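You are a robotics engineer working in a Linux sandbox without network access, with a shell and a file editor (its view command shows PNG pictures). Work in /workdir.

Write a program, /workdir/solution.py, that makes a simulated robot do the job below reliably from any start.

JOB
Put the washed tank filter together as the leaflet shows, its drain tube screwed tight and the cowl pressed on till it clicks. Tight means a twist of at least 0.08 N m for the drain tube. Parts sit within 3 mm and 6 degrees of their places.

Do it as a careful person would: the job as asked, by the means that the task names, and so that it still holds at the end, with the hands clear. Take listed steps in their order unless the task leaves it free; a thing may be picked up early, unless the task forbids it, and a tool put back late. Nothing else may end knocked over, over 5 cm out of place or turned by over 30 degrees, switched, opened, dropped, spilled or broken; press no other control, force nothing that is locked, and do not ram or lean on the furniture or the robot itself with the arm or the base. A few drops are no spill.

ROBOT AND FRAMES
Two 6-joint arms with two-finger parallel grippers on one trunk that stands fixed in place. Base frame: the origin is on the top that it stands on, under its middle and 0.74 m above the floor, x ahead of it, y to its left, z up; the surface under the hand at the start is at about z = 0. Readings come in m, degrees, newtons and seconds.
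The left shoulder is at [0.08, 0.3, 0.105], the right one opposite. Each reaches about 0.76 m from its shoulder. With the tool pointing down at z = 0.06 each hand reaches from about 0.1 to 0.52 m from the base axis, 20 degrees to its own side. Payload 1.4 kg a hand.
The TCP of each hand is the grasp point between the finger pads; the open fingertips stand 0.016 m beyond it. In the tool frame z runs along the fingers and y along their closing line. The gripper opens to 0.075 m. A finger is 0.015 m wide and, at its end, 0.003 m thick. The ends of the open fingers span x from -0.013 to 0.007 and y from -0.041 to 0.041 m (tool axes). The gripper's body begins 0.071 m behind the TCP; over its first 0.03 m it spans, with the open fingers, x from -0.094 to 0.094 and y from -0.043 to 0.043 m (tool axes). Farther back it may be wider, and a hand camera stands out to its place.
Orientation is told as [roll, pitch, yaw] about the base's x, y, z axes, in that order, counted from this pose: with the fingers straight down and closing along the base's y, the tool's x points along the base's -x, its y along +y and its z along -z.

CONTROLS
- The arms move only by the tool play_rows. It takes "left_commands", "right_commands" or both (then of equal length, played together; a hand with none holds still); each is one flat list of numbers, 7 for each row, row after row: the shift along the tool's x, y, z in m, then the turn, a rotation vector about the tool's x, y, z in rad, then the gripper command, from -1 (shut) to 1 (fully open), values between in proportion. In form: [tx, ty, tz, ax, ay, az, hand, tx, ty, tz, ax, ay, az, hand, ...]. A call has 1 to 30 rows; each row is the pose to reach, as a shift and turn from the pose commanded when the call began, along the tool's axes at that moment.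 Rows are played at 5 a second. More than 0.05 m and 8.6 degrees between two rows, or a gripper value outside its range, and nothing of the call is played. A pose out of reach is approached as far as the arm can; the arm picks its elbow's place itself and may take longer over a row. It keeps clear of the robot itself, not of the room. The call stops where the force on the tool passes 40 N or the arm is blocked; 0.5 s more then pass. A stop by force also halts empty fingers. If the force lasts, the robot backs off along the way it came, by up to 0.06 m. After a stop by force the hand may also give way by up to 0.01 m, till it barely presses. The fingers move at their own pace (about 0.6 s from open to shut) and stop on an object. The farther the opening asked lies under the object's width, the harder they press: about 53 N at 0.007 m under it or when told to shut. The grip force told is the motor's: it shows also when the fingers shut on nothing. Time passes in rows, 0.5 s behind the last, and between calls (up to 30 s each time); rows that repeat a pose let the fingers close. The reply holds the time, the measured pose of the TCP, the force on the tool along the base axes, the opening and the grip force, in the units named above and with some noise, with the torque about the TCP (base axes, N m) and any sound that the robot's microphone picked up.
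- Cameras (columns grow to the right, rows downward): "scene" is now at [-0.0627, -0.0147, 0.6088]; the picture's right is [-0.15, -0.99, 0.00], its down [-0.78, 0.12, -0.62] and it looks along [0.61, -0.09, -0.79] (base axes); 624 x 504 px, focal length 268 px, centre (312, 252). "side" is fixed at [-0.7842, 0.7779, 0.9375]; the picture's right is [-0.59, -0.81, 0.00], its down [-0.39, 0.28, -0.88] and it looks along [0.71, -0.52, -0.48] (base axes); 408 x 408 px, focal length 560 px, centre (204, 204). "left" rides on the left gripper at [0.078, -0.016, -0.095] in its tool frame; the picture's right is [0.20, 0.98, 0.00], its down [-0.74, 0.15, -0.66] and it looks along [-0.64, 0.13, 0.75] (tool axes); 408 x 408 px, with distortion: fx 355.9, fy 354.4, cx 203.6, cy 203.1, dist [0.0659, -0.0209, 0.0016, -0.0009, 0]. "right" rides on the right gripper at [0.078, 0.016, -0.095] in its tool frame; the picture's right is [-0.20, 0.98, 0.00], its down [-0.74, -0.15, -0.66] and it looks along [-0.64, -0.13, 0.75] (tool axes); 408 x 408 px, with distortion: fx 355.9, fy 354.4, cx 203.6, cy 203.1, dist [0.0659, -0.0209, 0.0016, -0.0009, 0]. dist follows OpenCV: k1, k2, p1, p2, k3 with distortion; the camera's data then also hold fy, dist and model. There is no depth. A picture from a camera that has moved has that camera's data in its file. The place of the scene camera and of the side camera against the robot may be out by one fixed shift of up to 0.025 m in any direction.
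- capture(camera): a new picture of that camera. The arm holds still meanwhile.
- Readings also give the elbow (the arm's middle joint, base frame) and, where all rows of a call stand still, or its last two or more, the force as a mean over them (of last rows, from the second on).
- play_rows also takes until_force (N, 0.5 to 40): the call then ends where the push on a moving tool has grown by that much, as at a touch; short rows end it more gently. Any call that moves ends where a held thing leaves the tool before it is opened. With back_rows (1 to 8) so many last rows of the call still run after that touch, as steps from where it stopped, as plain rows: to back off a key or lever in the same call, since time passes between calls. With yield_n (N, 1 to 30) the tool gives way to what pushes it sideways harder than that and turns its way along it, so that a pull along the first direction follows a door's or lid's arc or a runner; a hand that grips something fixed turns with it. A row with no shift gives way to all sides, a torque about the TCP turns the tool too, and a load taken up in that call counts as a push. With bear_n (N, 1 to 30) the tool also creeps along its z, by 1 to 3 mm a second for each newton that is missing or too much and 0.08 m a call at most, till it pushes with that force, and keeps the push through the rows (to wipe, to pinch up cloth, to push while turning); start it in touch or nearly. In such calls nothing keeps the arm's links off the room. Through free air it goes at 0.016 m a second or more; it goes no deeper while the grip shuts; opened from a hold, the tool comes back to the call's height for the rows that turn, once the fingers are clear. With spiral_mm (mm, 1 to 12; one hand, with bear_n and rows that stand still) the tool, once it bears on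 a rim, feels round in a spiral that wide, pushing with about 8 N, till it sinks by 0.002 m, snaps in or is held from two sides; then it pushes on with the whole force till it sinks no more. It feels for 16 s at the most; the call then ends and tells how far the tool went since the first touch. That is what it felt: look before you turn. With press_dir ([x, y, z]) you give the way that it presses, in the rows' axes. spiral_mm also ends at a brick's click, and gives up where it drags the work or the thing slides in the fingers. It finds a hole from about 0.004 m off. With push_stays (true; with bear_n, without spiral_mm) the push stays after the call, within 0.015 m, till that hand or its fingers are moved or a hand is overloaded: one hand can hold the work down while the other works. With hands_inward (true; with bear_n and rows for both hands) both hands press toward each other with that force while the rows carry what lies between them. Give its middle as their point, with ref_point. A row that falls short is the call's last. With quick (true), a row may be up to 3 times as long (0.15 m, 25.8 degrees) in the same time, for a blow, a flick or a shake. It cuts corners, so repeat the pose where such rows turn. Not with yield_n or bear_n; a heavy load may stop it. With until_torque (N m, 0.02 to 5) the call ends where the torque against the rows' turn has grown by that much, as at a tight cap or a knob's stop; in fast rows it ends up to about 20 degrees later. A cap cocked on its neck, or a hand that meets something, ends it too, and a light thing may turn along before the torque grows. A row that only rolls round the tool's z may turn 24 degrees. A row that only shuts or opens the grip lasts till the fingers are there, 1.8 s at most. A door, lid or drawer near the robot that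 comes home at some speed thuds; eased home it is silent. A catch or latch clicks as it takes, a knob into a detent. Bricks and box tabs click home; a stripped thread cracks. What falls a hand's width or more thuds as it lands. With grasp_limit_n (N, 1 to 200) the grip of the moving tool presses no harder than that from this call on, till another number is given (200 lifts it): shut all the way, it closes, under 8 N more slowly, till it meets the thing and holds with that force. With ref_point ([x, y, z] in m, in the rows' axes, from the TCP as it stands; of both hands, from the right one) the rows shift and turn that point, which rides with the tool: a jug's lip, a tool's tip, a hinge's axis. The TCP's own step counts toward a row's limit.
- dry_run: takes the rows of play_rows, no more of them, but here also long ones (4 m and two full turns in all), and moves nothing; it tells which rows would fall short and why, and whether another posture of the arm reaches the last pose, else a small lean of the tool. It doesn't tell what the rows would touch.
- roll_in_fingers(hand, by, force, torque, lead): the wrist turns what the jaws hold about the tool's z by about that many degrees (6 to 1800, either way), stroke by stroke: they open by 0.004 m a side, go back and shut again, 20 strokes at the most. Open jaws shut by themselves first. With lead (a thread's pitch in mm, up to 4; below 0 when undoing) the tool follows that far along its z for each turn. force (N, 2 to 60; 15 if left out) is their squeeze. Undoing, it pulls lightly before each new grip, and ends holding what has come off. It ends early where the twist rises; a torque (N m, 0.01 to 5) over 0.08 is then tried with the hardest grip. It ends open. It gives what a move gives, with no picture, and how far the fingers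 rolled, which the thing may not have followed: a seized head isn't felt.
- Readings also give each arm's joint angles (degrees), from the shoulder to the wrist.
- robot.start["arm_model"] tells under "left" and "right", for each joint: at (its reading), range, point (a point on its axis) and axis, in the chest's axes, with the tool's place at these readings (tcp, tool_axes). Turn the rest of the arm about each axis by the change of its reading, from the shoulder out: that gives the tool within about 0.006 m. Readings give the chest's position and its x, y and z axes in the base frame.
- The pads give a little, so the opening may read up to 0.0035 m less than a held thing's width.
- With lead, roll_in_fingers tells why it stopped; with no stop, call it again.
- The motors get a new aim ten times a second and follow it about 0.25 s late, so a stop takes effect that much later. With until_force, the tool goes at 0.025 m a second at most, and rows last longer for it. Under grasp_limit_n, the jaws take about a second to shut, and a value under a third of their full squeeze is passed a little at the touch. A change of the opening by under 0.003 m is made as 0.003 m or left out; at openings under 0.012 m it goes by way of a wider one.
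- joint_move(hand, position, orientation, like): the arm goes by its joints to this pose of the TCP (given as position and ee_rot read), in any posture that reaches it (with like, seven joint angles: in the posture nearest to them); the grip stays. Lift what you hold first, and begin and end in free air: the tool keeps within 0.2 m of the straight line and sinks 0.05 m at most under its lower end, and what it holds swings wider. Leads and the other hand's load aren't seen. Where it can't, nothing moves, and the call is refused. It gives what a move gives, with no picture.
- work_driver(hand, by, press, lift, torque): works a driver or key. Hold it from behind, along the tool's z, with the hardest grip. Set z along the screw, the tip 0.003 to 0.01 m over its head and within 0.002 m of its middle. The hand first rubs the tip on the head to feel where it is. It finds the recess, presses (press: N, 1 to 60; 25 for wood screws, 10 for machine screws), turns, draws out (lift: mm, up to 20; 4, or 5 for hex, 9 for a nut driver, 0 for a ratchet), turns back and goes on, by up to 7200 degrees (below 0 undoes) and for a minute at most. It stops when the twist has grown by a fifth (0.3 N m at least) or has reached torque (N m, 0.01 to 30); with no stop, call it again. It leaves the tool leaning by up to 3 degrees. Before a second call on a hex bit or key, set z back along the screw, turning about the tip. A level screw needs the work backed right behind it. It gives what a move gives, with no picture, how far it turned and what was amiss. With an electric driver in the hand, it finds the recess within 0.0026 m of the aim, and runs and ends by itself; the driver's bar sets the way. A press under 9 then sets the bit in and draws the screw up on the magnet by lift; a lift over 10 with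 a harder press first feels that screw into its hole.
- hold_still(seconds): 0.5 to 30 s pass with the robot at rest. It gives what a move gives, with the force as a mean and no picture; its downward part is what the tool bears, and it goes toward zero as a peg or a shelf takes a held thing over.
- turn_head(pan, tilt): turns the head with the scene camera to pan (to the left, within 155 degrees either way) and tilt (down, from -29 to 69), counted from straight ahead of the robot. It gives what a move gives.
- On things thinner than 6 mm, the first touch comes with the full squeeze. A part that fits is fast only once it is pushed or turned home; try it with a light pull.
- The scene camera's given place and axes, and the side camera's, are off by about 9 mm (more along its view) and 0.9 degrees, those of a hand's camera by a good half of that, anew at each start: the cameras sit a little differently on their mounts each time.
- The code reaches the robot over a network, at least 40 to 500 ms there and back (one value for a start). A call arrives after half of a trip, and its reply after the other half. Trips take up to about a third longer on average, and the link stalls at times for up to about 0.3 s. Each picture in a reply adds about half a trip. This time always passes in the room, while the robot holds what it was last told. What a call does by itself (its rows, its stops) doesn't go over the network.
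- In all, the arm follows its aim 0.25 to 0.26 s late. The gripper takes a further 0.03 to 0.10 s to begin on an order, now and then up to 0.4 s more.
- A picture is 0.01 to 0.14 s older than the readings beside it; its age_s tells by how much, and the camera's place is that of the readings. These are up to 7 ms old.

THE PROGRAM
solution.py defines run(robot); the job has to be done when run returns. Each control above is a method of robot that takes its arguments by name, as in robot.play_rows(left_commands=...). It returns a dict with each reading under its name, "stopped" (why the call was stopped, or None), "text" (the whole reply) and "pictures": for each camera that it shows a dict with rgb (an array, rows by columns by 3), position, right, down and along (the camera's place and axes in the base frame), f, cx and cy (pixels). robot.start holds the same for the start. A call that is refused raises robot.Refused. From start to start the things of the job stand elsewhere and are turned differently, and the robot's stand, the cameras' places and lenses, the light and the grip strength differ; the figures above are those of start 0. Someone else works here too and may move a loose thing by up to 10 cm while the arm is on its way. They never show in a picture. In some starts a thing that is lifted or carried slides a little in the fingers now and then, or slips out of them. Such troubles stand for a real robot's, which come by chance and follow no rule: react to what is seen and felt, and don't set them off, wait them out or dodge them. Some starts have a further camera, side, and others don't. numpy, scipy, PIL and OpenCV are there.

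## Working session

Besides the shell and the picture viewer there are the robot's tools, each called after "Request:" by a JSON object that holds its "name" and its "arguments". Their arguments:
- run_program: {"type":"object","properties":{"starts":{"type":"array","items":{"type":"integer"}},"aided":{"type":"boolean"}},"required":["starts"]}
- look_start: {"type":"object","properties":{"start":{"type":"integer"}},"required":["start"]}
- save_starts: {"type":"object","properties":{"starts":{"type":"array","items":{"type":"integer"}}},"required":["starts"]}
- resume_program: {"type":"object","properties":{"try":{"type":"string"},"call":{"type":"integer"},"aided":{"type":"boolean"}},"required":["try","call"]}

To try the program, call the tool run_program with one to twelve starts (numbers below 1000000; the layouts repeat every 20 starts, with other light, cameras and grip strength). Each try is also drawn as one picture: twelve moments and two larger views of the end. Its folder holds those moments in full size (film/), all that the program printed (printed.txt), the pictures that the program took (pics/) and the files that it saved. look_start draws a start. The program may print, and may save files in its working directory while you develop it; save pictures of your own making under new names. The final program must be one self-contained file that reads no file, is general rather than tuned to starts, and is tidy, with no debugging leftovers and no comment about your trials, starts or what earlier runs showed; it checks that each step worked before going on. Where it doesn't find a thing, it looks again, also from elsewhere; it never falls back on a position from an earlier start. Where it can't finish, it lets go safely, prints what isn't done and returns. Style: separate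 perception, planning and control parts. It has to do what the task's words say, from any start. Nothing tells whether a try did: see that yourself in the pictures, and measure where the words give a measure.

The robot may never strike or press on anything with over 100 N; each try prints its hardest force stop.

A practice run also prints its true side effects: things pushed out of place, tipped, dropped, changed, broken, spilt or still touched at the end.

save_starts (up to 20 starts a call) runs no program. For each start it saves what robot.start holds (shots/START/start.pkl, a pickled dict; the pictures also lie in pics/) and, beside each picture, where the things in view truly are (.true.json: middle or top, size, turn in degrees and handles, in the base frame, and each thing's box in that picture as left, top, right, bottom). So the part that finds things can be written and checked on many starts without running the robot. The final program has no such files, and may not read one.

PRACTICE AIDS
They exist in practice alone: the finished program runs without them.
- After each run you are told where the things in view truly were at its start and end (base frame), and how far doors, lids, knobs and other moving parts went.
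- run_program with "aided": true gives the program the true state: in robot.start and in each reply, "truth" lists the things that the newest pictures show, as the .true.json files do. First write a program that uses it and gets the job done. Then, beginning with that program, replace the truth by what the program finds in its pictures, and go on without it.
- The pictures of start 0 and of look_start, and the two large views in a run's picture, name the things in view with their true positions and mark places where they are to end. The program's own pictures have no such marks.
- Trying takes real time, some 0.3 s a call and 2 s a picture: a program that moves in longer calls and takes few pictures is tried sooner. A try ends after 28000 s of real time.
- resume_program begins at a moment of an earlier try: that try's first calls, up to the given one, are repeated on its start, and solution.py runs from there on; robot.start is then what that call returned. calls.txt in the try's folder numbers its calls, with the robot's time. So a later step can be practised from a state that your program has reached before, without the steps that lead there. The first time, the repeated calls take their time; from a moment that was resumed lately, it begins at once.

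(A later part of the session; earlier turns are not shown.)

```bash
cd /workdir && cat src/3_perception.py
```

```text
# ======================================================================================
# Perception: fitting a model to a picture
# ======================================================================================

def ramp(values, low, high):
    return np.clip((values - low) / (high - low), 0, 1)


def sample(image, pixels):
    """Interpolated image values at an array of pixels with two leading axes; zero outside."""
    return cv2.remap(image, np.ascontiguousarray(pixels, np.float32), None, cv2.INTER_LINEAR)


class Picture:
    """One camera picture with its lens, its colour classes and the directions of its edges."""

    def __init__(self, camera, data):
        self.camera = camera
        axes = Rotation.from_matrix(np.column_stack([data["right"], data["down"], data["along"]]))
        self.told = pose(data["position"], axes.as_matrix())
        self.focal = np.array([data["f"], data.get("fy", data["f"])])
        self.centre = np.array([data["cx"], data["cy"]])
        self.lens = list(data.get("dist", [0] * 5))
        self.rgb = cv2.GaussianBlur(self._balanced(np.asarray(data["rgb"], np.float32)), (0, 0), 0.6)
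        self.size = np.array(self.rgb.shape[1::-1])
        self.tints = self._tints()
        self.grain = self._grain()
        self.free = np.ones(self.rgb.shape[:2], np.float32)

    @staticmethod
    def _balanced(rgb):
        """The picture scaled so that the pale table and paper come out neutral, at 1."""
        pixels = rgb[::4, ::4].reshape(-1, 3)
        pale = pixels[pixels.min(1) >= np.percentile(pixels.min(1), 85)]
        white = np.median(pale, 0)
        return rgb / np.clip(white, max(0.75 * white.max(), 110), None)

    def _tints(self):
        red, green, blue = np.moveaxis(self.rgb, -1, 0)
        light = self.rgb.max(-1)
        scale = light + 0.08
        chroma = light - self.rgb.min(-1)
        cool = (blue - red) / scale
        return {RED: ramp((red - green) / (light + 0.02), 0.25, 0.45) * ramp((green - blue) / scale, 0.25, 0.15),
                YELLOW: ramp((np.minimum(red, green) - blue) / scale, 0.18, 0.36),
                BLUE: ramp(cool, 0.3, 0.55),
                BLACK: ramp(light, 0.5, 0.3) * ramp(chroma, 0.22, 0.12),
                GREY: ramp(chroma / scale, 0.55, 0.35) * ramp(light, 0.15, 0.25) * ramp(cool, -0.15, 0.05),
                STEEL: ramp(cool, -0.4, -0.2)}

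    def _grain(self):
        """Per pixel the cosine and sine of twice the edge's normal, shrunk where the edge is weak."""
        shade = np.sqrt(self.rgb + 0.02)
        dx, dy = (cv2.Scharr(shade, cv2.CV_32F, *order) / 32 for order in ((1, 0), (0, 1)))
        xx, yy, xy = (dx * dx).sum(-1), (dy * dy).sum(-1), (dx * dy).sum(-1)
        return np.dstack([xx - yy, 2 * xy]) / (xx + yy + 0.012 ** 2)[..., None]

    def project(self, points):
        """Pixels of points in the camera's frame; those behind it land far outside."""
        depth = np.maximum(points[..., 2], 1 * MM)
        x, y = points[..., 0] / depth, points[..., 1] / depth
        k1, k2, p1, p2, k3 = self.lens
        square = np.minimum(x * x + y * y, 1.5)
        gain = 1 + square * (k1 + square * (k2 + square * k3))
        bent = [x * gain + p2 * square + np.clip(2 * x * (p1 * y + p2 * x), -0.1, 0.1),
                y * gain + p1 * square + np.clip(2 * y * (p1 * y + p2 * x), -0.1, 0.1)]
        return np.stack(bent, -1) * self.focal + self.centre

    def draw(self, outline, frames):
        """Pixels of an outline at one or many poses, and its outward normals there."""
        pixels = self.project(apply(frames, outline.points))
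        along = unit(self.project(apply(frames, outline.points + 0.1 * MM * outline.along)) - pixels)
        normals = along[..., ::-1] * [1, -1]
        outward = self.project(apply(frames, outline.points + 0.1 * MM * outline.outward)) - pixels
        return pixels, np.where((normals * outward).sum(-1, keepdims=True) < 0, -normals, normals)

    def cover(self, image, points, grow):
        """Blanks the convex hull of points (camera frame) in an image, grown by some pixels."""
        points = points[points[:, 2] > 10 * MM]
        if len(points) > 2:
            hull = cv2.convexHull(np.clip(self.project(points), -5000, 5000).round().astype(np.int32))
            cv2.fillConvexPoly(image, hull, 0)
            cv2.polylines(image, [hull], True, 0, 2 * grow)

    def tint_at(self, outline, pixels, blur=0):
        """For pixels of shape (many, points, 2): how much each has the colour of its outline point."""
        values = np.zeros(pixels.shape[:2], np.float32)
        for tint in set(outline.tint) - {PLAIN}:
            image = cv2.GaussianBlur(self.tints[tint], (0, 0), blur) if blur else self.tints[tint]
            values[:, outline.tint == tint] = sample(image, pixels[:, outline.tint == tint])
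        return values

    def agreement(self, pixels, normals, blur=0):
        """How well the picture's edges run across the normals, from -1 to 1."""
        grain = sample(cv2.GaussianBlur(self.grain, (0, 0), blur) if blur else self.grain, pixels)
        x, y = normals[..., 0], normals[..., 1]
        return grain[..., 0] * (x * x - y * y) + grain[..., 1] * 2 * x * y

    def rate(self, outline, frames, blur, free):
        """A rough score for many poses of an outline, forgiving of errors of about blur pixels."""
        pixels, normals = self.draw(outline, frames)
        probe = normals * (1 + blur)
        inside, outside = (self.tint_at(outline, pixels + side * probe, blur / 2) for side in (-1, 1))
        colour = outline.rim * (inside - 0.7 * outside)
        return (((1 + blur / 2) * self.agreement(pixels, normals, blur) + colour) * sample(free, pixels)).mean(1)

    def edges(self, outline, pixels, normals, reach):
        """The likeliest edge within reach of each pixel: its offset along the normal, and a weight."""
        offsets = np.arange(-reach - 1, reach + 1.1, 0.5)
        line = pixels + offsets[:, None, None] * normals
        beside = normals[:, ::-1] * [1.2, -1.2]
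        colours = sum(sample(self.rgb, line + side * beside) for side in (-1, 0, 1)) / 3
        strength = np.linalg.norm(colours[2:] - colours[:-2], axis=-1)
        tints = np.pad(self.tint_at(outline, line), ((2, 2), (0, 0)), "edge")
        fall = np.clip(tints[:-6] - tints[6:], 0, 1) * outline.rim
        before, middle, after = strength[:-2], strength[1:-1], strength[2:]
        offsets = offsets[2:-2, None]
        merit = ((middle >= before) & (middle > after) & (middle > 0.02)) * np.sqrt(middle) * (0.3 + fall[1:-1])
        merit = merit * np.exp(-0.5 * (offsets / (0.6 * reach)) ** 2)
        best = merit.argmax(0), np.arange(len(pixels))
        exact = offsets + 0.25 * (before - after) / np.minimum(before - 2 * middle + after, -1e-9)
        weight = (merit[best] > 0) * np.minimum(middle[best] / 0.08, 1)
        return np.where(weight > 0, exact[best], 0), weight * np.where(fall[1:-1][best] > 0.3, 1, min(1, 3 / reach) ** 2)


Sighting = namedtuple("Sighting", "frame root pull quality count surprise")


class Matcher:
    """Fits one thing to one picture; all frames are in the camera's frame, others may hide the thing."""

    FEWEST_POINTS = 14
    DRAWS = np.random.default_rng(0).standard_normal((2000, 6)) * 1.4

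    def __init__(self, picture, thing, others, free):
        self.picture, self.thing, self.others, self.free = picture, thing, others, free

    def outline(self, frame, others=()):
        eye = inverse(frame)[:3, 3]
        spacing = (4 if self.picture.camera in HANDS else 2) * np.linalg.norm(eye) / self.picture.focal[0]
        outline = self.thing.outline(eye, spacing)
        for other, place in others:
            inside = inverse(place)
            points = apply(inside @ frame, outline.points + 0.1 * MM * outline.outward)
            outline = outline.take(~other.hides(inside[:3, 3], points))
        return outline

    def in_view(self, outline, frame):
        pixels = self.picture.project(apply(frame, outline.points))
        framed = ((pixels > 4) & (pixels < self.picture.size - 5)).all(1)
        return outline.take(framed & (sample(self.free, pixels[None])[0] > 0.99) if framed.any() else framed)

    def slopes(self, outline, frame, normals):
        """How far each outline point moves along its normal (pixels) as the frame is nudged."""
        points = apply(frame, outline.points)
        moved = self.picture.project(points + 1e-6 * np.eye(3)[:, None]) - self.picture.project(points)
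        push = (moved * normals).sum(-1).T / 1e-6
        return np.c_[push, np.cross(points - frame[:3, 3], push)]

    def refine(self, frame, expected, cov, reach):
        """Pulls the outline onto the nearest edges. The seventh unknown is how much silhouettes bloom."""
        prior = np.pad(np.linalg.inv(cov), (0, 1))
        prior[6, 6] = 0.3 ** -2
        reaches = [r for r in (24, 16, 10, 7, 4.5) if r <= reach] + [3, 2.5, 2, 2]
        for count, reach in enumerate(reaches):
            if count % 3 == 0:
                outline = self.in_view(self.outline(frame, self.others), frame)
                if len(outline.points) < self.FEWEST_POINTS:
                    return None
            pixels, normals = self.picture.draw(outline, frame)
            offsets, weights = self.picture.edges(outline, pixels, normals, reach)
            slopes = np.c_[self.slopes(outline, frame, normals), outline.rim]
            weights = weights / (reach / 4) ** 2 / max(2, len(offsets) / 60)
            drawn_back = prior @ np.r_[difference(expected, frame), 0]
            step = np.zeros(7)
            for width in (reach / 2, reach / 3, reach / 4):
                weighted = slopes.T * weights / (1 + ((offsets - slopes @ step) / width) ** 2) ** 2
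                step = np.linalg.solve(weighted @ slopes + prior, weighted @ offsets + drawn_back)
            fitted, frame = frame, nudged(frame, step[:6])
        root, pull = self._evidence(weighted @ slopes + np.diag([0] * 6 + [prior[6, 6]]), weighted @ offsets)
        change = difference(frame, expected)
        return Sighting(frame, root, pull - root @ difference(frame, fitted), self.quality(outline, frame),
                        len(offsets), change @ prior[:6, :6] @ change)

    @staticmethod
    def _evidence(information, gradient):
        """The fit as six unit-noise equations root @ change = pull, none surer than the models are true."""
        share = information[:6, 6] / information[6, 6]
        gradient = gradient[:6] - share * gradient[6]
        information = information[:6, :6] - np.outer(share, information[6, :6])
        floor = np.r_[0.12 * MM, 0.12 * MM, 0.3 * MM, np.full(3, 0.15 * DEG)]
        values, vectors = np.linalg.eigh(information * np.outer(floor, floor))
        values = np.maximum(values, 1e-9)
        root = (vectors * np.sqrt(values / (1 + values))).T / floor
        return root, vectors.T @ (gradient * floor) / np.sqrt(values * (1 + values))

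    def quality(self, outline, frame):
        """Near 1 where the picture has an edge right on all the outline and the right colour inside it."""
        pixels, normals = self.picture.draw(outline, frame[None])
        offsets, weights = self.picture.edges(outline, pixels[0], normals[0], 2)
        hits = np.maximum(self.picture.agreement(pixels, normals)[0], 0) * (weights > 0) / (1 + (offsets / 1.0) ** 4)
        tinted = outline.rim & (outline.tint != PLAIN)
        wrong = 1 - self.picture.tint_at(outline, pixels - 2 * normals)[0, tinted]
        return np.average(hits, weights=0.5 + outline.rim) * ramp(wrong.sum() / (outline.rim.sum() + 10), 0.9, 0.4)

    def track(self, expected, cov):
        """The best fit near an expected pose, or None where too little of the thing is in view."""
        cov = cov + spread(0.1, 0.05)
        outline = self.outline(expected, self.others)
        shown = self.in_view(outline, expected)
        if len(shown.points) < self.FEWEST_POINTS:
            return None
        slopes = self.slopes(shown, expected, self.picture.draw(shown, expected)[1])
        doubt = np.sqrt(((slopes @ cov) * slopes).sum(1).mean())
        if len(shown.points) < min(10 * doubt, 50):
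            return None
        starts, reach = [expected], 3
        if doubt > 1:
            blur = np.clip(doubt / 6, 1, 4)
            draws = self.DRAWS[:int(100 * min(doubt, 20))]
            frames = nudged(expected, draws @ np.linalg.cholesky(cov).T)
            scores = self.picture.rate(outline.thinned(150), frames, blur, self.free)
            starts, reach = self.leaders(frames, scores * (1 - 0.004 * (draws ** 2).sum(1)), 3), min(2 * doubt, 5 * blur)
        return max(filter(None, (self.refine(start, expected, cov, reach) for start in starts)), key=self.merit, default=None)

    def reach(self, frame, spacing):
        """How many pixels a fit may have to go from a pose on a grid of this spacing."""
        return max(4, 2 * spacing * self.picture.focal[0] / frame[2, 3])

    def search(self, frames, spacing):
        """The likeliest few of many poses that lie about spacing apart."""
        pixels = self.picture.project(frames[:, :3, 3])
        frames = frames[((pixels > -20) & (pixels < self.picture.size + 20)).all(1)]
        if not len(frames):
            return []
        eyes = -np.einsum("nji,nj->ni", frames[:, :3, :3], frames[:, :3, 3])
        if isinstance(self.thing, Part):
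            spin = about(2, np.arctan2(eyes[:, 1], eyes[:, 0]))
            frames, eyes = frames @ pose(rotation=spin), np.einsum("nji,nj->ni", spin, eyes)
        blur = self.reach(np.median(frames, 0), spacing) / 4
        aspects, scores = np.round(unit(eyes) * 4) @ [1, 10, 100], np.zeros(len(frames))
        for aspect in np.unique(aspects):
            alike = np.flatnonzero(aspects == aspect)
            outline = self.outline(frames[alike[len(alike) // 2]])
            for most, share in ((16, 0.1), (90, 1)):
                for batch in np.array_split(alike, len(alike) // 5000 + 1):
                    scores[batch] = self.picture.rate(outline.thinned(most), frames[batch], blur, self.free)
                alike = alike[np.argsort(-scores[alike])]
                scores[alike[int(share * len(alike)) + 1:]] = -1
                alike = alike[:int(share * len(alike)) + 1]
        return self.leaders(frames, scores, 5)

    def leaders(self, frames, scores, count):
        """The best scoring poses that differ from each other in the picture."""
        frames, chosen = frames[np.argsort(-scores)[:300]], []
        marks = self.picture.project(apply(frames, [[0, 0, 0], [0, 0, 0.04]]))
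        while len(frames) and len(chosen) < count:
            chosen.append(frames[0])
            apart = np.abs(marks - marks[0]).max((1, 2)) > 4
            frames, marks = frames[apart], marks[apart]
        return chosen

    @staticmethod
    def merit(sighting):
        return sighting.quality * sighting.count ** 0.25 * (1 - 0.004 * sighting.surprise)


# ======================================================================================
< truncated lines 271-315 >
...mean = self.mean
        for _ in range(3):
            frame, slope = self.linearise(frame_of, mean)
            slope = sighting.root @ slope
            gain = np.linalg.solve(slope @ self.cov @ slope.T + np.eye(6), slope @ self.cov).T
            miss = sighting.pull - sighting.root @ difference(frame, sighting.frame)
            mean = self.mean + gain @ (miss + slope @ (mean - self.mean))
        rest = np.eye(len(mean)) - gain @ slope
        self.mean, self.cov = mean, rest @ self.cov @ rest.T + gain @ gain.T


def read_pose(reply, hand):
    rotation = Rotation.from_euler("xyz", reply[hand + "_ee_rot"], degrees=True).as_matrix()
    return pose(reply[hand + "_position"], rotation @ FINGERS_DOWN)


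class World:
    """Where the hands, the cameras and the things truly are, as far as readings and pictures tell.

    Each known thing has a carrier that it moves with: a hand, the sump, or None for the table.
    """

    PLAY = np.array([0.12, 0.1, 0.12, 0.15, 0.15, 0.15]) * DEG
    BACKLASH = 0.2 * DEG

    def __init__(self, start):
        self.filter = Filter()
        self.arms = {hand: Kinematics(start, hand) for hand in HANDS}
        self.joints = {hand: self.arms[hand].solve(read_pose(start, hand))[0] for hand in HANDS}
        self.slack = dict.fromkeys(HANDS, 0.0)
        self.gaps, self.carriers, self.anchors, self.last_seen = {}, {}, {}, {}
        self.filter.put("scene", np.zeros(6), spread(18, 1.0))
        for hand in HANDS:
            self.filter.put((hand, "offset"), np.zeros(6), np.eye(6) * (2.2 * DEG) ** 2)
            self.filter.put((hand, "sag"), np.zeros(3), np.eye(3) * (3 * DEG) ** 2)
            self.filter.put((hand, "backlash"), [self.BACKLASH], [[(0.1 * DEG) ** 2]])
            self.filter.put((hand, "play"), np.zeros(6), np.diag(self.PLAY ** 2))
            self.filter.put((hand, "mount"), np.zeros(6), spread([3, 3, 7], 0.4, CAMERA_MOUNTS[hand][:3, :3]))
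        self.read(start)

    def read(self, reply):
        """Takes in the readings; what was known of a joint's play fades as it moves."""
        for hand in HANDS:
            joints = self.arms[hand].solve(read_pose(reply, hand))[0]
            moved = joints - self.joints[hand]
            self.slack[hand] = np.clip(self.slack[hand] + moved[0] / self.BACKLASH, -1, 1)
            self.filter.fade((hand, "play"), np.exp(-np.abs(moved) / (4 * DEG)), self.PLAY)
            self.filter.loosen((hand, "offset"), np.eye(6) * np.linalg.norm(moved) * (0.1 * DEG) ** 2)
            self.joints[hand], self.gaps[hand] = joints, reply[hand + "_finger_gap"]

    def joint_error(self, hand, joints, slack, states=None):
        """True minus read joint angles: fixed offsets, sag under the arm's weight, backlash and play."""
        bones = self.arms[hand].skeleton(joints)
        levers = (bones[3, :2] - bones[:3, :2]) @ [np.cos(joints[0]), np.sin(joints[0])] - [0.25, 0.2, 0.02]
        error = self.filter.get((hand, "offset"), states) + self.filter.get((hand, "play"), states)
        error[..., 1:4] += self.filter.get((hand, "sag"), states) * levers
        error[..., :1] -= self.filter.get((hand, "backlash"), states) * slack
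        return error

    def true_joints(self, hand, states=None):
        return self.joints[hand] + self.joint_error(hand, self.joints[hand], self.slack[hand], states)

    def tool(self, hand, states=None):
        return self.arms[hand].forward(self.true_joints(hand, states))

    def camera(self, picture, states=None):
        if picture.camera not in HANDS:
            return nudged(picture.told, self.filter.get("scene", states))
        mount = nudged(CAMERA_MOUNTS[picture.camera], self.filter.get((picture.camera, "mount"), states))
        return self.tool(picture.camera, states) @ mount

    def local(self, name, states=None):
        """A thing's frame in that of its carrier."""
        return nudged(self.anchors[name], self.filter.get(name, states))

    def _carrier_frame(self, carrier, states):
        if carrier is None:
            return np.eye(4)
        return self.tool(carrier, states) if carrier in HANDS else self.frame(carrier, states)

    def frame(self, name, states=None):
        return self._carrier_frame(self.carriers[name], states) @ self.local(name, states)

    def middle(self, name):
        return apply(self.frame(name), UP * (PARTS[name].height / 2 if name in PARTS else 20 * MM))

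    def knows(self, name):
        return name in self.carriers

    def holder(self, name):
        return self.carriers[name] if self.carriers.get(name) in HANDS else None

    def carried(self, carrier):
        return [name for name in self.carriers if self.carriers[name] == carrier]

    def place(self, name, frame, cov):
        self.anchors[name], self.carriers[name] = frame, None
        self.filter.put(name, np.zeros(6), cov)

    def forget(self, name):
        if self.knows(name):
            self.last_seen[name] = self.middle(name)
            del self.carriers[name]

    def hand_over(self, name, carrier):
        def frame_of(states):
            return inverse(self._carrier_frame(carrier, states)) @ self.frame(name, states)

        self.anchors[name], slope = self.filter.linearise(frame_of)
        self.filter.rewrite(name, np.zeros(6), slope)
        self.carriers[name] = carrier

    def loosen(self, name, shift, swing):
        """Allows for a thing having moved by some mm and degrees along its carrier's axes."""
        self.filter.loosen(name, spread(shift, swing))

    def jolt(self, name):
        """Allows for a thing having slid or tipped in the hand or where it rests."""
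        if self.holder(name):
            self.loosen(name, [5, 1.5, 5], [3, 10, 3])
        else:
            self.filter.loosen(name, resting_doubt(name, self.frame(name), 5))

    def shake(self, hand, times=1):
        """Allows for the play in an arm's joints having been taken up by a contact."""
        self.filter.loosen((hand, "play"), np.diag((times * self.PLAY) ** 2))

    def support(self, points):
        """The height of the table, the board or the sump's plate under points."""
        heights = np.zeros(points.shape[:-1])
        for name, slab, top in (("board", BOARD, 8 * MM), ("sump", PLATE, PLATE.top)):
            if self.knows(name):
                heights[np.abs(apply(inverse(self.frame(name)), points)[..., :2]).max(-1) < slab.half] = top
        return heights


def stance_of(frame):
    return "upright" if frame[2, 2] > 0.7 else "inverted" if frame[2, 2] < -0.7 else "lying"


def resting_body(name, stance):
    """A part's frame when it rests with its middle over the origin."""
    part = PARTS[name]
    tipped = about(1, {"upright": 0, "inverted": np.pi, "lying": np.pi / 2 - part.lying_slope}[stance])
    return pose([-tipped[0, 2] * part.height / 2, 0, -(part.skin @ tipped[2]).min()], tipped)


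def grid(middle, span, spacing):
    axes = [np.arange(at - span, at + span, spacing) for at in middle[:2]]
    return np.stack(np.meshgrid(*axes, [0.0]), -1).reshape(-1, 3)


def resting_poses(world, name, stance, spots, spacing):
    """The poses in which a thing may rest on some spots: 'upright', 'lying', 'inverted' or 'stacked' on the sump."""
    if name not in PARTS:
        return pose(spots[:, None], about(2, np.arange(-45, 45, 5) * DEG)).reshape(-1, 4, 4)
    if stance == "stacked":
        spots = spots[np.linalg.norm(spots - world.frame("sump")[:3, 3], axis=1) < 15 * MM]
        return pose(spots[:, None] + np.outer(np.arange(*STACK_HEIGHTS[name], 3) * MM, UP)).reshape(-1, 4, 4)
    headings = np.arange(0, 2 * np.pi, 2.5 * spacing / PARTS[name].height) if stance == "lying" else [0.0]
    spots = spots + np.outer(world.support(spots), UP)
    return (pose(spots[:, None], about(2, headings)) @ resting_body(name, stance)).reshape(-1, 4, 4)


def resting_doubt(name, frame, sideways, askew=False):
    """How well a resting thing's pose is known when its place is known to some mm; askew, it may lean on something."""
    if name not in PARTS:
        return spread([sideways, sideways, 0.2], [0.1, 0.1, 4])
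    if askew:
        return spread([sideways, sideways, 5], 8)
    if stance_of(frame) == "lying":
        return spread([sideways, sideways, 3], [2.5, 2.5, 6])
    lean = 2 if name == "tube" else 0.4
    return spread([sideways, sideways, 0.3], [lean, lean, 0.1])


class Eyes:
    """Reads pictures into the world's estimate. A fit's quality tells whether a thing is there."""

    GONE, GOOD, CLEAR, SURE = 0.25, 0.4, 0.55, 0.8

    def __init__(self, world):
        self.world = world

    def open(self, camera, data):
        """A picture in which what the robot itself covers is marked."""
        picture, world = Picture(camera, data), self.world
        to_camera = inverse(world.camera(picture))
        for hand in HANDS:
            for block in np.concatenate(gripper_blocks(hand, world.gaps[hand]))[:9 if hand == camera else None]:
                picture.cover(picture.free, apply(to_camera @ world.tool(hand), block), 3)
            middles, radii = arm_balls(world.arms[hand], world.true_joints(hand))
            ring = about(2, np.arange(8) * 45 * DEG)[:, :, 0]
            balls = apply(to_camera, middles)[:, None] + 0.8 * radii[:, None, None] * ring
            for pair in zip(balls, balls[1:]) if hand != camera else ():
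                picture.cover(picture.free, np.concatenate(pair), 1)
        return picture

    def calibrate(self, hand, data):
        """Learns from the open fingers' silhouette where the camera sits on its hand."""
        picture, world = Picture(hand, data), self.world
        picture.free[int(0.85 * picture.size[1]):] = 0

        def frame_of(states):
            return inverse(world.camera(picture, states)) @ world.tool(hand, states)

        matcher = Matcher(picture, Thing(Fingers(world.gaps[hand])), [], picture.free)
        self._accept(frame_of, matcher.track(*world.filter.predict(frame_of)))

    def _accept(self, frame_of, sighting):
        good = sighting is not None and sighting.quality > self.GOOD and sighting.surprise < 60
        if good:
            self.world.filter.absorb(frame_of, sighting)
        return good

    def _matcher(self, picture, name, free, riders=()):
        """A matcher for a thing, taken as one with the parts named as its riders."""
        world, to_camera = self.world, inverse(self.world.camera(picture))
        others = [(THINGS[other], to_camera @ world.frame(other)) for other in world.carriers.keys() - {name, *riders}]
        shapes = [PARTS[rider].shapes[0].moved_to(world.local(rider)[:3, 3]) for rider in riders]
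        return Matcher(picture, Thing(*THINGS[name].shapes, *shapes) if riders else THINGS[name], others, free)

    def _frame_of(self, picture, name):
        return lambda states: inverse(self.world.camera(picture, states)) @ self.world.frame(name, states)

    def follow(self, picture):
        """Tracks all things and gives their qualities; those that the picture can't judge are left out."""
        def plainness(name):
            matcher, frame = self._matcher(picture, name, picture.free), self._frame_of(picture, name)(None)
            shown = matcher.in_view(matcher.outline(frame, matcher.others), frame)
            return len(shown.points) + 3 * np.isin(shown.tint, (RED, YELLOW, BLUE)).sum()

        names = [name for name in self.world.carriers if picture.camera in HANDS or not self.world.holder(name)]
        qualities = {}
        for name in sorted(names, key=plainness, reverse=True):
            placed = any(quality > self.GOOD and not self.world.holder(other) for other, quality in qualities.items())
            quality = self._track(picture, name, placed or picture.camera not in HANDS)
            if quality is not None:
                qualities[name] = quality
        return qualities

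    def _track(self, picture, name, camera_placed):
        """Fits the thing where expected, and also as if it or the arm had been jolted."""
        world, frame_of = self.world, self._frame_of(picture, name)
        matcher = self._matcher(picture, name, picture.free)
        sighting = matcher.track(*world.filter.predict(frame_of))
        quality = sighting.quality if sighting else 0
        if quality < self.SURE:
            calm = world.filter.cov.copy()
            if name != "sump" or quality < self.GOOD:
                world.jolt(name)
            if not camera_placed and not world.holder(name):
                world.shake(picture.camera, 4)
            wider = matcher.track(*world.filter.predict(frame_of))
            if wider and wider.count > 40 and wider.quality > max(self.GOOD, quality + (0.2 if name == "sump" else 0.1)):
                sighting = wider
            else:
                world.filter.cov = calm
        if self._accept(frame_of, sighting):
            return sighting.quality
        return min(quality, self.GOOD) if sighting and sighting.count > 50 else None

    def find(self, picture, name, stances, middle, span, least=GOOD):
        """Searches a square of the table for a thing, whatever was believed of it before. Gives the quality, or 0."""
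        world = self.world
        camera, doubt = world.filter.predict(lambda states: world.camera(picture, states))
        to_camera, free = inverse(camera), picture.free.copy()
        spacing = 4 * MM if name in PARTS else 6 * MM
        spots = grid(middle, span, spacing)
        pixels = picture.project(apply(to_camera, spots))
        spots = spots[((pixels > -picture.size / 4) & (pixels < 1.25 * picture.size)).all(1)]
        for other in set(world.carried(None)) & PARTS.keys() - {name}:
            picture.cover(free, apply(to_camera @ world.frame(other), PARTS[other].skin), 1)
        matcher, swing = self._matcher(picture, name, free, world.carried(name)), np.kron(np.eye(2), to_camera[:3, :3])
        vague = spread(1, 0.3) if world.knows("board") else doubt
        fits = []
        for stance, patch in itertools.product(stances, np.array_split(spots, len(spots) // 5000 + 1)):
            frames = resting_poses(world, name, stance, patch, spacing)
            for start in matcher.search(to_camera @ frames, spacing):
                rest = camera @ start
                for askew in (False, True) if "stacked" in stances else (False,):
                    cov = resting_doubt(name, rest, 6, askew) + vague
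                    sighting = matcher.refine(start, start, swing @ cov @ swing.T, matcher.reach(start, spacing))
                    if sighting and sighting.quality > least:
                        fits.append((Matcher.merit(sighting) * (0.85 if askew else 1), sighting, rest, askew))
        if not fits:
            return 0
        _, sighting, rest, askew = max(fits, key=lambda fit: fit[0])
        world.place(name, rest, resting_doubt(name, rest, 40, askew))
        world.filter.absorb(self._frame_of(picture, name), sighting)
        return sighting.quality
```

```bash
cd /workdir && sed -n 268,320p src/3_perception.py
```

```text
# ======================================================================================
# Perception: one estimate of the arms' errors, the cameras' mounts and the things' places
# ======================================================================================

class Filter:
    """An iterated Kalman filter over named blocks. A frame_of maps rows of states to frames."""

    def __init__(self):
        self.mean, self.cov, self.blocks = np.zeros(0), np.zeros((0, 0)), {}

    def put(self, name, mean, cov):
        if name not in self.blocks:
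            self.blocks[name] = slice(len(self.mean), len(self.mean) + len(mean))
            self.mean, self.cov = np.pad(self.mean, (0, len(mean))), np.pad(self.cov, (0, len(mean)))
        block = self.blocks[name]
        self.cov[block, :] = self.cov[:, block] = 0
        self.mean[block], self.cov[block, block] = mean, cov

    def get(self, name, states=None):
        return (self.mean if states is None else states)[..., self.blocks[name]]

    def loosen(self, name, cov):
        self.cov[self.blocks[name], self.blocks[name]] += cov

    def rewrite(self, name, mean, slope):
        """Replaces a block by a function of the state with this value and slope."""
        change = np.eye(len(self.mean))
        change[self.blocks[name]] = slope
        self.mean[self.blocks[name]], self.cov = mean, change @ self.cov @ change.T

    def fade(self, name, keep, sigma):
        block = self.blocks[name]
        self.rewrite(name, keep * self.mean[block], keep[:, None] * np.eye(len(self.mean))[block])
        self.loosen(name, np.diag((1 - keep ** 2) * sigma ** 2))

    def linearise(self, frame_of, mean=None):
        size = len(self.mean)
        frames = frame_of((self.mean if mean is None else mean) + 1e-6 * np.eye(size + 1, size, -1))
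        return frames[0], difference(frames[1:], frames[0]).T / 1e-6

    def predict(self, frame_of):
        frame, slope = self.linearise(frame_of)
        return frame, slope @ self.cov @ slope.T

    def absorb(self, frame_of, sighting):
        mean = self.mean
        for _ in range(3):
            frame, slope = self.linearise(frame_of, mean)
            slope = sighting.root @ slope
            gain = np.linalg.solve(slope @ self.cov @ slope.T + np.eye(6), slope @ self.cov).T
            miss = sighting.pull - sighting.root @ difference(frame, sighting.frame)
```

```bash
cd /workdir && cat src/4_planning.py
```

```text
# ======================================================================================
# Planning (all poses and joint angles are true ones, not readings)
# ======================================================================================

def block_skin(blocks, spacing):
    """Points on the faces of blocks."""
    points = []
    for corners in blocks.reshape(-1, 2, 2, 2, 3):
        counts = [int(np.linalg.norm(np.diff(corners, axis=k), axis=-1).max() / spacing) + 2 for k in range(3)]
        shares = [np.linspace([1, 0], [0, 1], count) for count in counts]
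        inner = np.zeros(counts, bool)
        inner[1:-1, 1:-1, 1:-1] = True
        points.append(np.einsum("ia,jb,kc,abcx->ijkx", *shares, corners)[~inner])
    return np.concatenate(points)


class Room:
    """How far one arm, with its fingers at some gap, stays from everything else.

    A part that is being handled is no obstacle; with carrying, it rides in the fingers. The arm is meant to come
    near the things named in near ("table" included), so the distances to them count several times.
    """

    PLENTY = 60 * MM
    TRAVEL_CLEARANCE = 20 * MM

    def __init__(self, world, hand, gap, handled=None, carrying=False, near=()):
        self.arm, self.near = world.arms[hand], near
        fingers, body = gripper_blocks(hand, gap)
        self.points = np.concatenate([block_skin(fingers, 14 * MM), block_skin(body, 22 * MM)])
        if carrying:
            self.points = np.concatenate([self.points, apply(world.local(handled), PARTS[handled].skin)])
        self.things = {name: world.frame(name) for name in world.carriers if name != handled}
        other = other_hand(hand)
        middles, radii = arm_balls(world.arms[other], world.true_joints(other))
        blocks = apply(world.tool(other), np.concatenate(gripper_blocks(other, world.gaps[other])))
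        post = np.concatenate([np.linspace(low, high, 4, endpoint=False) for low, high in zip(HEAD_POST, HEAD_POST[1:])])
        self.balls = np.concatenate([middles, blocks.mean(1), post])
        self.radii = np.r_[radii, np.linalg.norm(np.ptp(blocks, axis=1), axis=1) / 2, 0.06, np.full(len(post) - 1, 0.035)]
        self.back = max((self._far_edge(name, world.frame(name)) for name in world.carried(None)), default=0.5)

    @staticmethod
    def _far_edge(name, frame):
        """The leaflet stands behind the work, so the room is taken to end there."""
        return apply(frame, PARTS[name].skin)[:, 0].max() + 10 * MM if name in PARTS else frame[0, 3] + 0.12

    def _weight(self, name):
        return 4 if name in self.near else 1

    def clearance(self, joints):
        """The least distance at each posture."""
        flat = joints.reshape(-1, 6)
        batches = np.array_split(flat, len(flat) // 300 + 1)
        return np.concatenate([self._clearance(batch) for batch in batches]).reshape(joints.shape[:-1])

    def _clearance(self, joints):
        own, own_radii = arm_balls(self.arm, joints)
        points = np.concatenate([apply(self.arm.forward(joints), self.points), own[:, 4:]], 1)
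        radii = np.r_[np.zeros(len(self.points)), own_radii[4:]]
        x, y, z = np.moveaxis(points, -1, 0)
        behind = 0.94 * (self.back + 0.35 * z - x) + 30 * MM
        beside = np.maximum(0.42 - np.abs(y), z - 0.1)
        free = np.minimum(np.minimum(behind, beside) - radii, np.minimum((z - radii) * self._weight("table"), self.PLENTY))
        for name, frame in self.things.items():
            reach = (0.15 if name in ("board", "tube") else 0.1) + self.PLENTY
            close = (x - frame[0, 3]) ** 2 + (y - frame[1, 3]) ** 2 + (z - frame[2, 3]) ** 2 < (reach + radii) ** 2
            local = apply(inverse(frame), points[close])
            for shape in THINGS[name].shapes:
                weight = max(self._weight(name), self._weight("table") if isinstance(shape, Slab) else 1)
                free[close] = np.minimum(free[close], (shape.distance(local) - radii[close.nonzero()[1]]) * weight)
        coarse = np.r_[0:len(self.points):7, len(self.points):points.shape[1]]
        robot = np.linalg.norm(points[:, coarse, None] - self.balls, axis=-1) - self.radii - radii[coarse, None]
        itself = np.linalg.norm(points[:, :len(self.points):7, None] - own[:, None, :6], axis=-1) - own_radii[:6]
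        return np.minimum.reduce([free.min(1), robot.min((1, 2)), itself.min((1, 2)) + 10 * MM])

    def route(self, start, goal):
        """Postures to pass through, on straight lines between joint angles, ending with the goal."""
        rng = np.random.default_rng(0)
        ends = self.clearance(np.array([start, goal]))
        options = [[goal]]
        for count, scatter in ((1, 0.15), (1, 0.3), (2, 0.2), (2, 0.4)):
            for _ in range(60):
                shares = np.sort(rng.random(count))[:, None]
                vias = start + shares * (goal - start) + rng.normal([0, -0.6, -0.3, 0, 0, 0], 1, (count, 6)) * scatter
                if self.arm.margin(vias).min() > 4 * DEG:
                    options.append([*vias, goal])
        paths = [self._sampled([start, *option]) for option in options]
        spots = [self.arm.forward(path)[:, :3, 3] for path in paths]
        runs = [np.r_[0, np.cumsum(np.linalg.norm(np.diff(spot, axis=0), axis=1))] for spot in spots]
        order = np.argsort([run[-1] + 0.002 * len(run) + 0.03 * len(option) for run, option in zip(runs, options)])
        for wanted in (self.TRAVEL_CLEARANCE, self.TRAVEL_CLEARANCE / 2):
            for i in order:
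                need = np.minimum(wanted, np.minimum(ends[0] + 0.1 * runs[i], ends[1] + 0.1 * (runs[i][-1] - runs[i])) - MM)
                if all((self.clearance(paths[i][k::3]) >= need[k::3]).all() for k in (1, 0, 2)):
                    return options[i]
        raise StepFailed("there is no clear way for the arm")

    @staticmethod
    def _sampled(postures):
        legs = [np.linspace(a, b, int(np.abs(b - a).max() / (2 * DEG)) + 2) for a, b in zip(postures, postures[1:])]
        return np.concatenate(legs)

    def appraise(self, frames, enough=14 * MM):
        """For rows of tool poses (options, stations): a cost for each option, infinite if it can't be done."""
        joints, margin = self.arm.solve(frames)
        margin, cost = margin.min(-1), np.full(len(frames), np.inf)
        fit = (margin > 4 * DEG) & (np.abs(np.diff(joints, axis=1)).max((1, 2), initial=0) < 60 * DEG)
        if fit.any():
            free = self.clearance(joints[fit]).min(-1)
            wrist = (joints[fit, 0, 4] / (45 * DEG)) ** 2 + (joints[fit, 0, 5] / (90 * DEG)) ** 2
            cramped = 8 * ramp(free, enough, 0) ** 2 + 2 * ramp(margin[fit], 14 * DEG, 4 * DEG) ** 2
            cost[fit] = np.where(free > 1.5 * MM, wrist + cramped, np.inf)
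        return cost


# Where the fingertips take a part (mm over its foot), its width there, the grip (N), the tool's angles to the part's
# axis with the best first, and how far (mm) beside the axis the hold is.
Hold = namedtuple("Hold", "height width force tilts aside", defaults=[0])
HOLDS = {
    "upright": {
        "seal": [Hold(4.5, 13, 14, (15, 5, 25, 35, 45), side) for side in (22.3, -22.3)],
        "mesh": [Hold(32, 58, 20, (12, 2, 22, 32, 45, 60)), Hold(48, 58, 20, (12, 22, 32, 45, 60))],
        "basket": [Hold(43.5, 58, 20, (12, 2, 22, 32, 45, 55))],
        "tube": [Hold(101, 30, 35, (22, 12, 32, 45, 60))],
        "cowl": [Hold(6, 34, 35, (15, 5, 25, 35, 45))],
    },
    "lying": {
        "seal": [Hold(5, 58, 10, (60, 70, 50))],
        "mesh": [Hold(45, 58, 20, (60, 70, 50, 80))],
        "basket": [Hold(46, 58, 20, (60, 70, 50, 80)), Hold(25, 49, 20, (60, 70, 50, 80))],
        "tube": [Hold(110, 30, 35, (60, 70, 50, 80, 90, 100, 110)),
                 *(Hold(height, 20, 35, (90, 75, 105)) for height in (78, 55, 30))],
        "cowl": [Hold(10, 34, 35, (60, 70, 50, 80))],
    },
    "inverted": {
        "seal": [],
        "mesh": [],
        "basket": [Hold(25, 49, 20, (135, 125, 145))],
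        "tube": [],
        "cowl": [Hold(12, 34, 35, (135, 125, 145))],
    },
}
# These two are measured from the foot of the sump.
KNURL = Hold(124, 30, 15, (12, 22, 32))
SEAL_TOP = Hold(20, 40, 0, (0, 6, 12))

Grasp = namedtuple("Grasp", "cost hand tool width force")
NO_GRASP = Grasp(np.inf, None, None, 0, 0)
# Where a part is let go, and the openings that its foot enters on the way down, from the top.
Seat = namedtuple("Seat", "frame mouths")

SPIN_STEP = 8 * DEG
SPINS = spun(np.arange(45) * SPIN_STEP)
APPROACH = 55 * MM
LIFT = 35 * MM
HOVER = 22 * MM


def backed(frames, distance):
    return frames @ pose([0, 0, -distance])


def opening_for(width):
    return min(FULL_GAP, width + 17 * MM)


def holding_pose(hold, tilt, beyond=0.0):
    """The tool in the part's frame, with the fingertips some way beyond the part's axis."""
    return backed(pose([0, hold.aside * MM, hold.height * MM], about(1, -tilt * DEG) @ FINGERS_DOWN), FINGERTIP - beyond)


def reach_cost(world, hand, frame):
    return 4 * np.linalg.norm(world.arms[hand].base[:2] - frame[:2, 3])


def stack_of(world):
    return ["sump", *world.carried("sump")]


def level(world, name, height):
    """The upright frame on a thing's axis, some mm over its foot."""
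    return pose(apply(world.frame(name), UP * height * MM))


def seat_of(world, name):
    rest, *mouths = {"seal": [("sump", 26.5), ("sump", 28)],
                     "mesh": [("sump", 20.5), ("sump", 28)],
                     "basket": [("mesh", 29), ("mesh", 70)],
                     "tube": [("sump", 20.5), ("basket", 51), ("basket", 3), ("sump", 28)],
                     "cowl": [("tube", 127), ("tube", 138)]}[name]
    return Seat(level(world, *rest), [level(world, *mouth) for mouth in mouths])


def placing_costs(world, hand, name, in_hand, opening, seat):
    """For each spin of the part about its axis: the cost of lowering it onto a seat and leaving it there."""
    depth = seat.mouths[0][2, 3] - seat.frame[2, 3] if seat.mouths else 0
    tools = seat.frame @ SPINS @ inverse(in_hand)
    stations = np.stack([tools, raised(tools, depth / 2), raised(tools, depth + HOVER), backed(tools, APPROACH)], 1)
    room = Room(world, hand, opening, name, near=stack_of(world) if seat.mouths else ["table"])
    return room.appraise(stations, enough=20 * MM)


def plan_grasp(world, name, frame, seats, failed=()):
    """The best hand and hold to pick a part at a frame and bring it to one of the seats, and that seat.

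    Grasps like those that failed before cost more.
    """
    stance, options = stance_of(frame), [(NO_GRASP, None)]
    for hand in HANDS:
        for rank, hold in enumerate(HOLDS[stance][name]):
            opening = opening_for(hold.width * MM)
            room = Room(world, hand, opening, name, near=["table", *(stack_of(world) if world.carriers[name] else [])])
            for place, tilt in enumerate(hold.tilts):
                tool = holding_pose(hold, tilt, 0 if stance == "upright" else 7 * MM)
                at = frame @ SPINS @ tool
                picking = room.appraise(np.stack([at, backed(at, APPROACH / 2), backed(at, APPROACH), raised(at, LIFT)], 1))
                for other, tried in failed:
                    picking += 3 * (other == hand) * (np.linalg.norm(difference(at, tried)[:, 3:], axis=1) < 25 * DEG)
                for seat in seats if np.isfinite(picking.min()) else ():
                    cost = picking.min() + placing_costs(world, hand, name, inverse(tool), opening, seat).min()
                    cost += 0.35 * place + 1.5 * rank + reach_cost(world, hand, seat.frame)
                    grasp = Grasp(cost, hand, SPINS[picking.argmin()] @ tool, hold.width * MM, hold.force)
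                    options.append((grasp, seat))
    return min(options, key=lambda option: option[0].cost)


def free_spots(world, name, count):
    """Level spots with room around them for a part, the nearest to it and to the middle of the table first."""
    spots, radius = grid((0.28, 0), 0.3, 20 * MM), max(PARTS[name].height / 2, PARTS[name].radius) + 10 * MM
    spots = spots[(spots[:, 0] > 0.1 + radius) & (spots[:, 0] < world.frame("board")[0, 3] + 0.08)]
    rims = world.support(spots[:, None] + radius * SPINS[::3, :3, 0])
    spots = (spots + np.outer(rims[:, 0], UP))[np.ptp(rims, axis=1) == 0]
    room = np.min([shape.distance(apply(inverse(world.frame(other)), spots + 15 * MM * UP)) - radius
                   for other in world.carriers if other != name
                   for shape in THINGS[other].shapes if not isinstance(shape, Slab)], 0)
    cost = np.linalg.norm(spots - world.frame(name)[:3, 3], axis=1) + np.linalg.norm(spots - [0.28, -0.03, 0], axis=1)
    cost, chosen = cost + 0.5 * ramp(room, 70 * MM, 0) ** 2 + 10 * (room < 10 * MM), []
    for _ in range(count):
        chosen.append(spots[cost.argmin()])
        cost = cost + 5 * (np.linalg.norm(spots - chosen[-1], axis=1) < 60 * MM)
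    return chosen


def resting_seats(name, stance, spot):
    headings = np.arange(8) * 45 * DEG if stance == "lying" else [0.0]
    return [Seat(frame, []) for frame in pose(spot, about(2, headings)) @ resting_body(name, stance)]


def plan_next_move(world, name, failed):
    """A grasp and a seat for a part: its own seat, or else a rest from which that is easier to get to."""
    frame, home = world.frame(name), seat_of(world, name)
    direct = plan_grasp(world, name, frame, [home], failed)
    if direct[0].cost < 12 or (np.isfinite(direct[0].cost) and stance_of(frame) == "upright"):
        return direct
    options = [(direct[0].cost, direct)]
    for spot in free_spots(world, name, 2):
        for stance in ("upright", "lying")[name == "tube":2 - (name == "seal")]:
            for seat in resting_seats(name, stance, spot):
                move = plan_grasp(world, name, frame, [seat], failed)
                if np.isfinite(move[0].cost):
                    onward = plan_grasp(world, name, seat.frame, [home])[0].cost
                    if stance_of(frame) == "inverted":
                        onward = min(onward, 40)
                    options.append((move[0].cost / 2 + onward + 4, move))
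    cost, move = min(options, key=lambda option: option[0])
    if not np.isfinite(cost):
        raise StepFailed(f"no hand can take the {name} where it is and bring it to its place")
    return move


def plan_rest(world, name, opening):
    """Where a held part can be put down out of the way."""
    seats = [seat for spot in free_spots(world, name, 4) for stance in ("upright", "lying")[name == "tube":]
             for seat in resting_seats(name, stance, spot)]
    costs = [placing_costs(world, world.holder(name), name, world.local(name), opening, seat).min() for seat in seats]
    if not np.isfinite(min(costs)):
        raise StepFailed(f"there is no place to put the {name} down")
    return seats[np.argmin(np.add(costs, [3 * (stance_of(seat.frame) == "lying") for seat in seats]))]


def plan_tamping(world, across):
    """A hand, and its pose over the sump's middle with both fingertips on the seal, across an earlier pose if given."""
    options = []
    for hand in HANDS:
        room = Room(world, hand, SEAL_TOP.width * MM, "seal", near=["sump"])
        for place, tilt in enumerate(SEAL_TOP.tilts):
            tools = SPINS @ holding_pose(SEAL_TOP, tilt)
            at = level(world, "sump", 0) @ tools
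            cost = room.appraise(np.stack([raised(at, 14 * MM), raised(at, APPROACH)], 1)) + place + reach_cost(world, hand, at[0])
            cost += 0 if across is None else 3 * (tools[:, :3, 1] @ across[:3, 1]) ** 2
            options.append((cost.min(), hand, tools[cost.argmin()]))
    cost, hand, tool = min(options, key=lambda option: option[0])
    if not np.isfinite(cost):
        raise StepFailed("no hand can press on the seal")
    return hand, tool


def plan_strokes(world):
    """A hand for screwing the tube in, its pose over the sump's middle halfway through a stroke, and the stroke's angle."""
    options, axis = [], level(world, "sump", 0)
    for hand in HANDS:
        room = Room(world, hand, opening_for(KNURL.width * MM), "tube", near=stack_of(world))
        for place, tilt in enumerate(KNURL.tilts):
            tools = SPINS @ holding_pose(KNURL, tilt, 4 * MM)
            costs = room.appraise(np.stack([axis @ tools, raised(axis @ tools, -3 * MM)], 1))
            for half in (7, 5, 3):
                cost = np.mean([np.roll(costs, step) for step in range(-half, half + 1)], 0)
                cost += 0.35 * place + 10 / half + reach_cost(world, hand, axis)
                options.append((cost.min(), hand, tools[cost.argmin()], 2 * half * SPIN_STEP))
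    cost, *strokes = min(options, key=lambda option: option[0])
    if not np.isfinite(cost):
        raise StepFailed("no hand can turn the tube")
    return strokes


def plan_view(world, hand, spot, distance, bearing=0.0):
    """A tool pose from which the hand's camera has a spot above its fingers, seen from about this bearing, or None."""
    arm, mount = world.arms[hand], CAMERA_MOUNTS[hand]
    ahead = np.arctan2(*(spot - arm.base)[1::-1])
    choices = np.meshgrid(np.arange(-90, 91, 15) * DEG, np.arange(-20, 41, 10) * DEG, [0.8, 1, 1.2, 1.5])
    swings, tilts, ranges = (choice.ravel() for choice in choices)
    rotations = about(2, ahead + swings) @ about(1, -tilts) @ FINGERS_DOWN
    sight = apply(mount, np.outer(ranges * distance, unit(np.array([0, -0.22, 1]))))
    tools = pose(spot - np.einsum("nij,nj->ni", rotations, sight), rotations)
    cost = Room(world, hand, world.gaps[hand]).appraise(tools[:, None], enough=Room.PLENTY)
    cost += 3 * (swings - bearing) ** 2 + 4 * (tilts + 0.1) ** 2 + 8 * (ranges - 1) ** 2
    return tools[cost.argmin()] if np.isfinite(cost.min()) else None


def parking_pose(world, hand):
    """Drawn back on the arm's own side, clear of the work and of the scene camera's view."""
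    base = world.arms[hand].base
    heading = about(2, np.sign(base[1]) * 12 * DEG)
    return pose(base * [1, 1, 0] + heading @ [0.2, 0, 0.19], heading @ about(1, -25 * DEG) @ FINGERS_DOWN)
```

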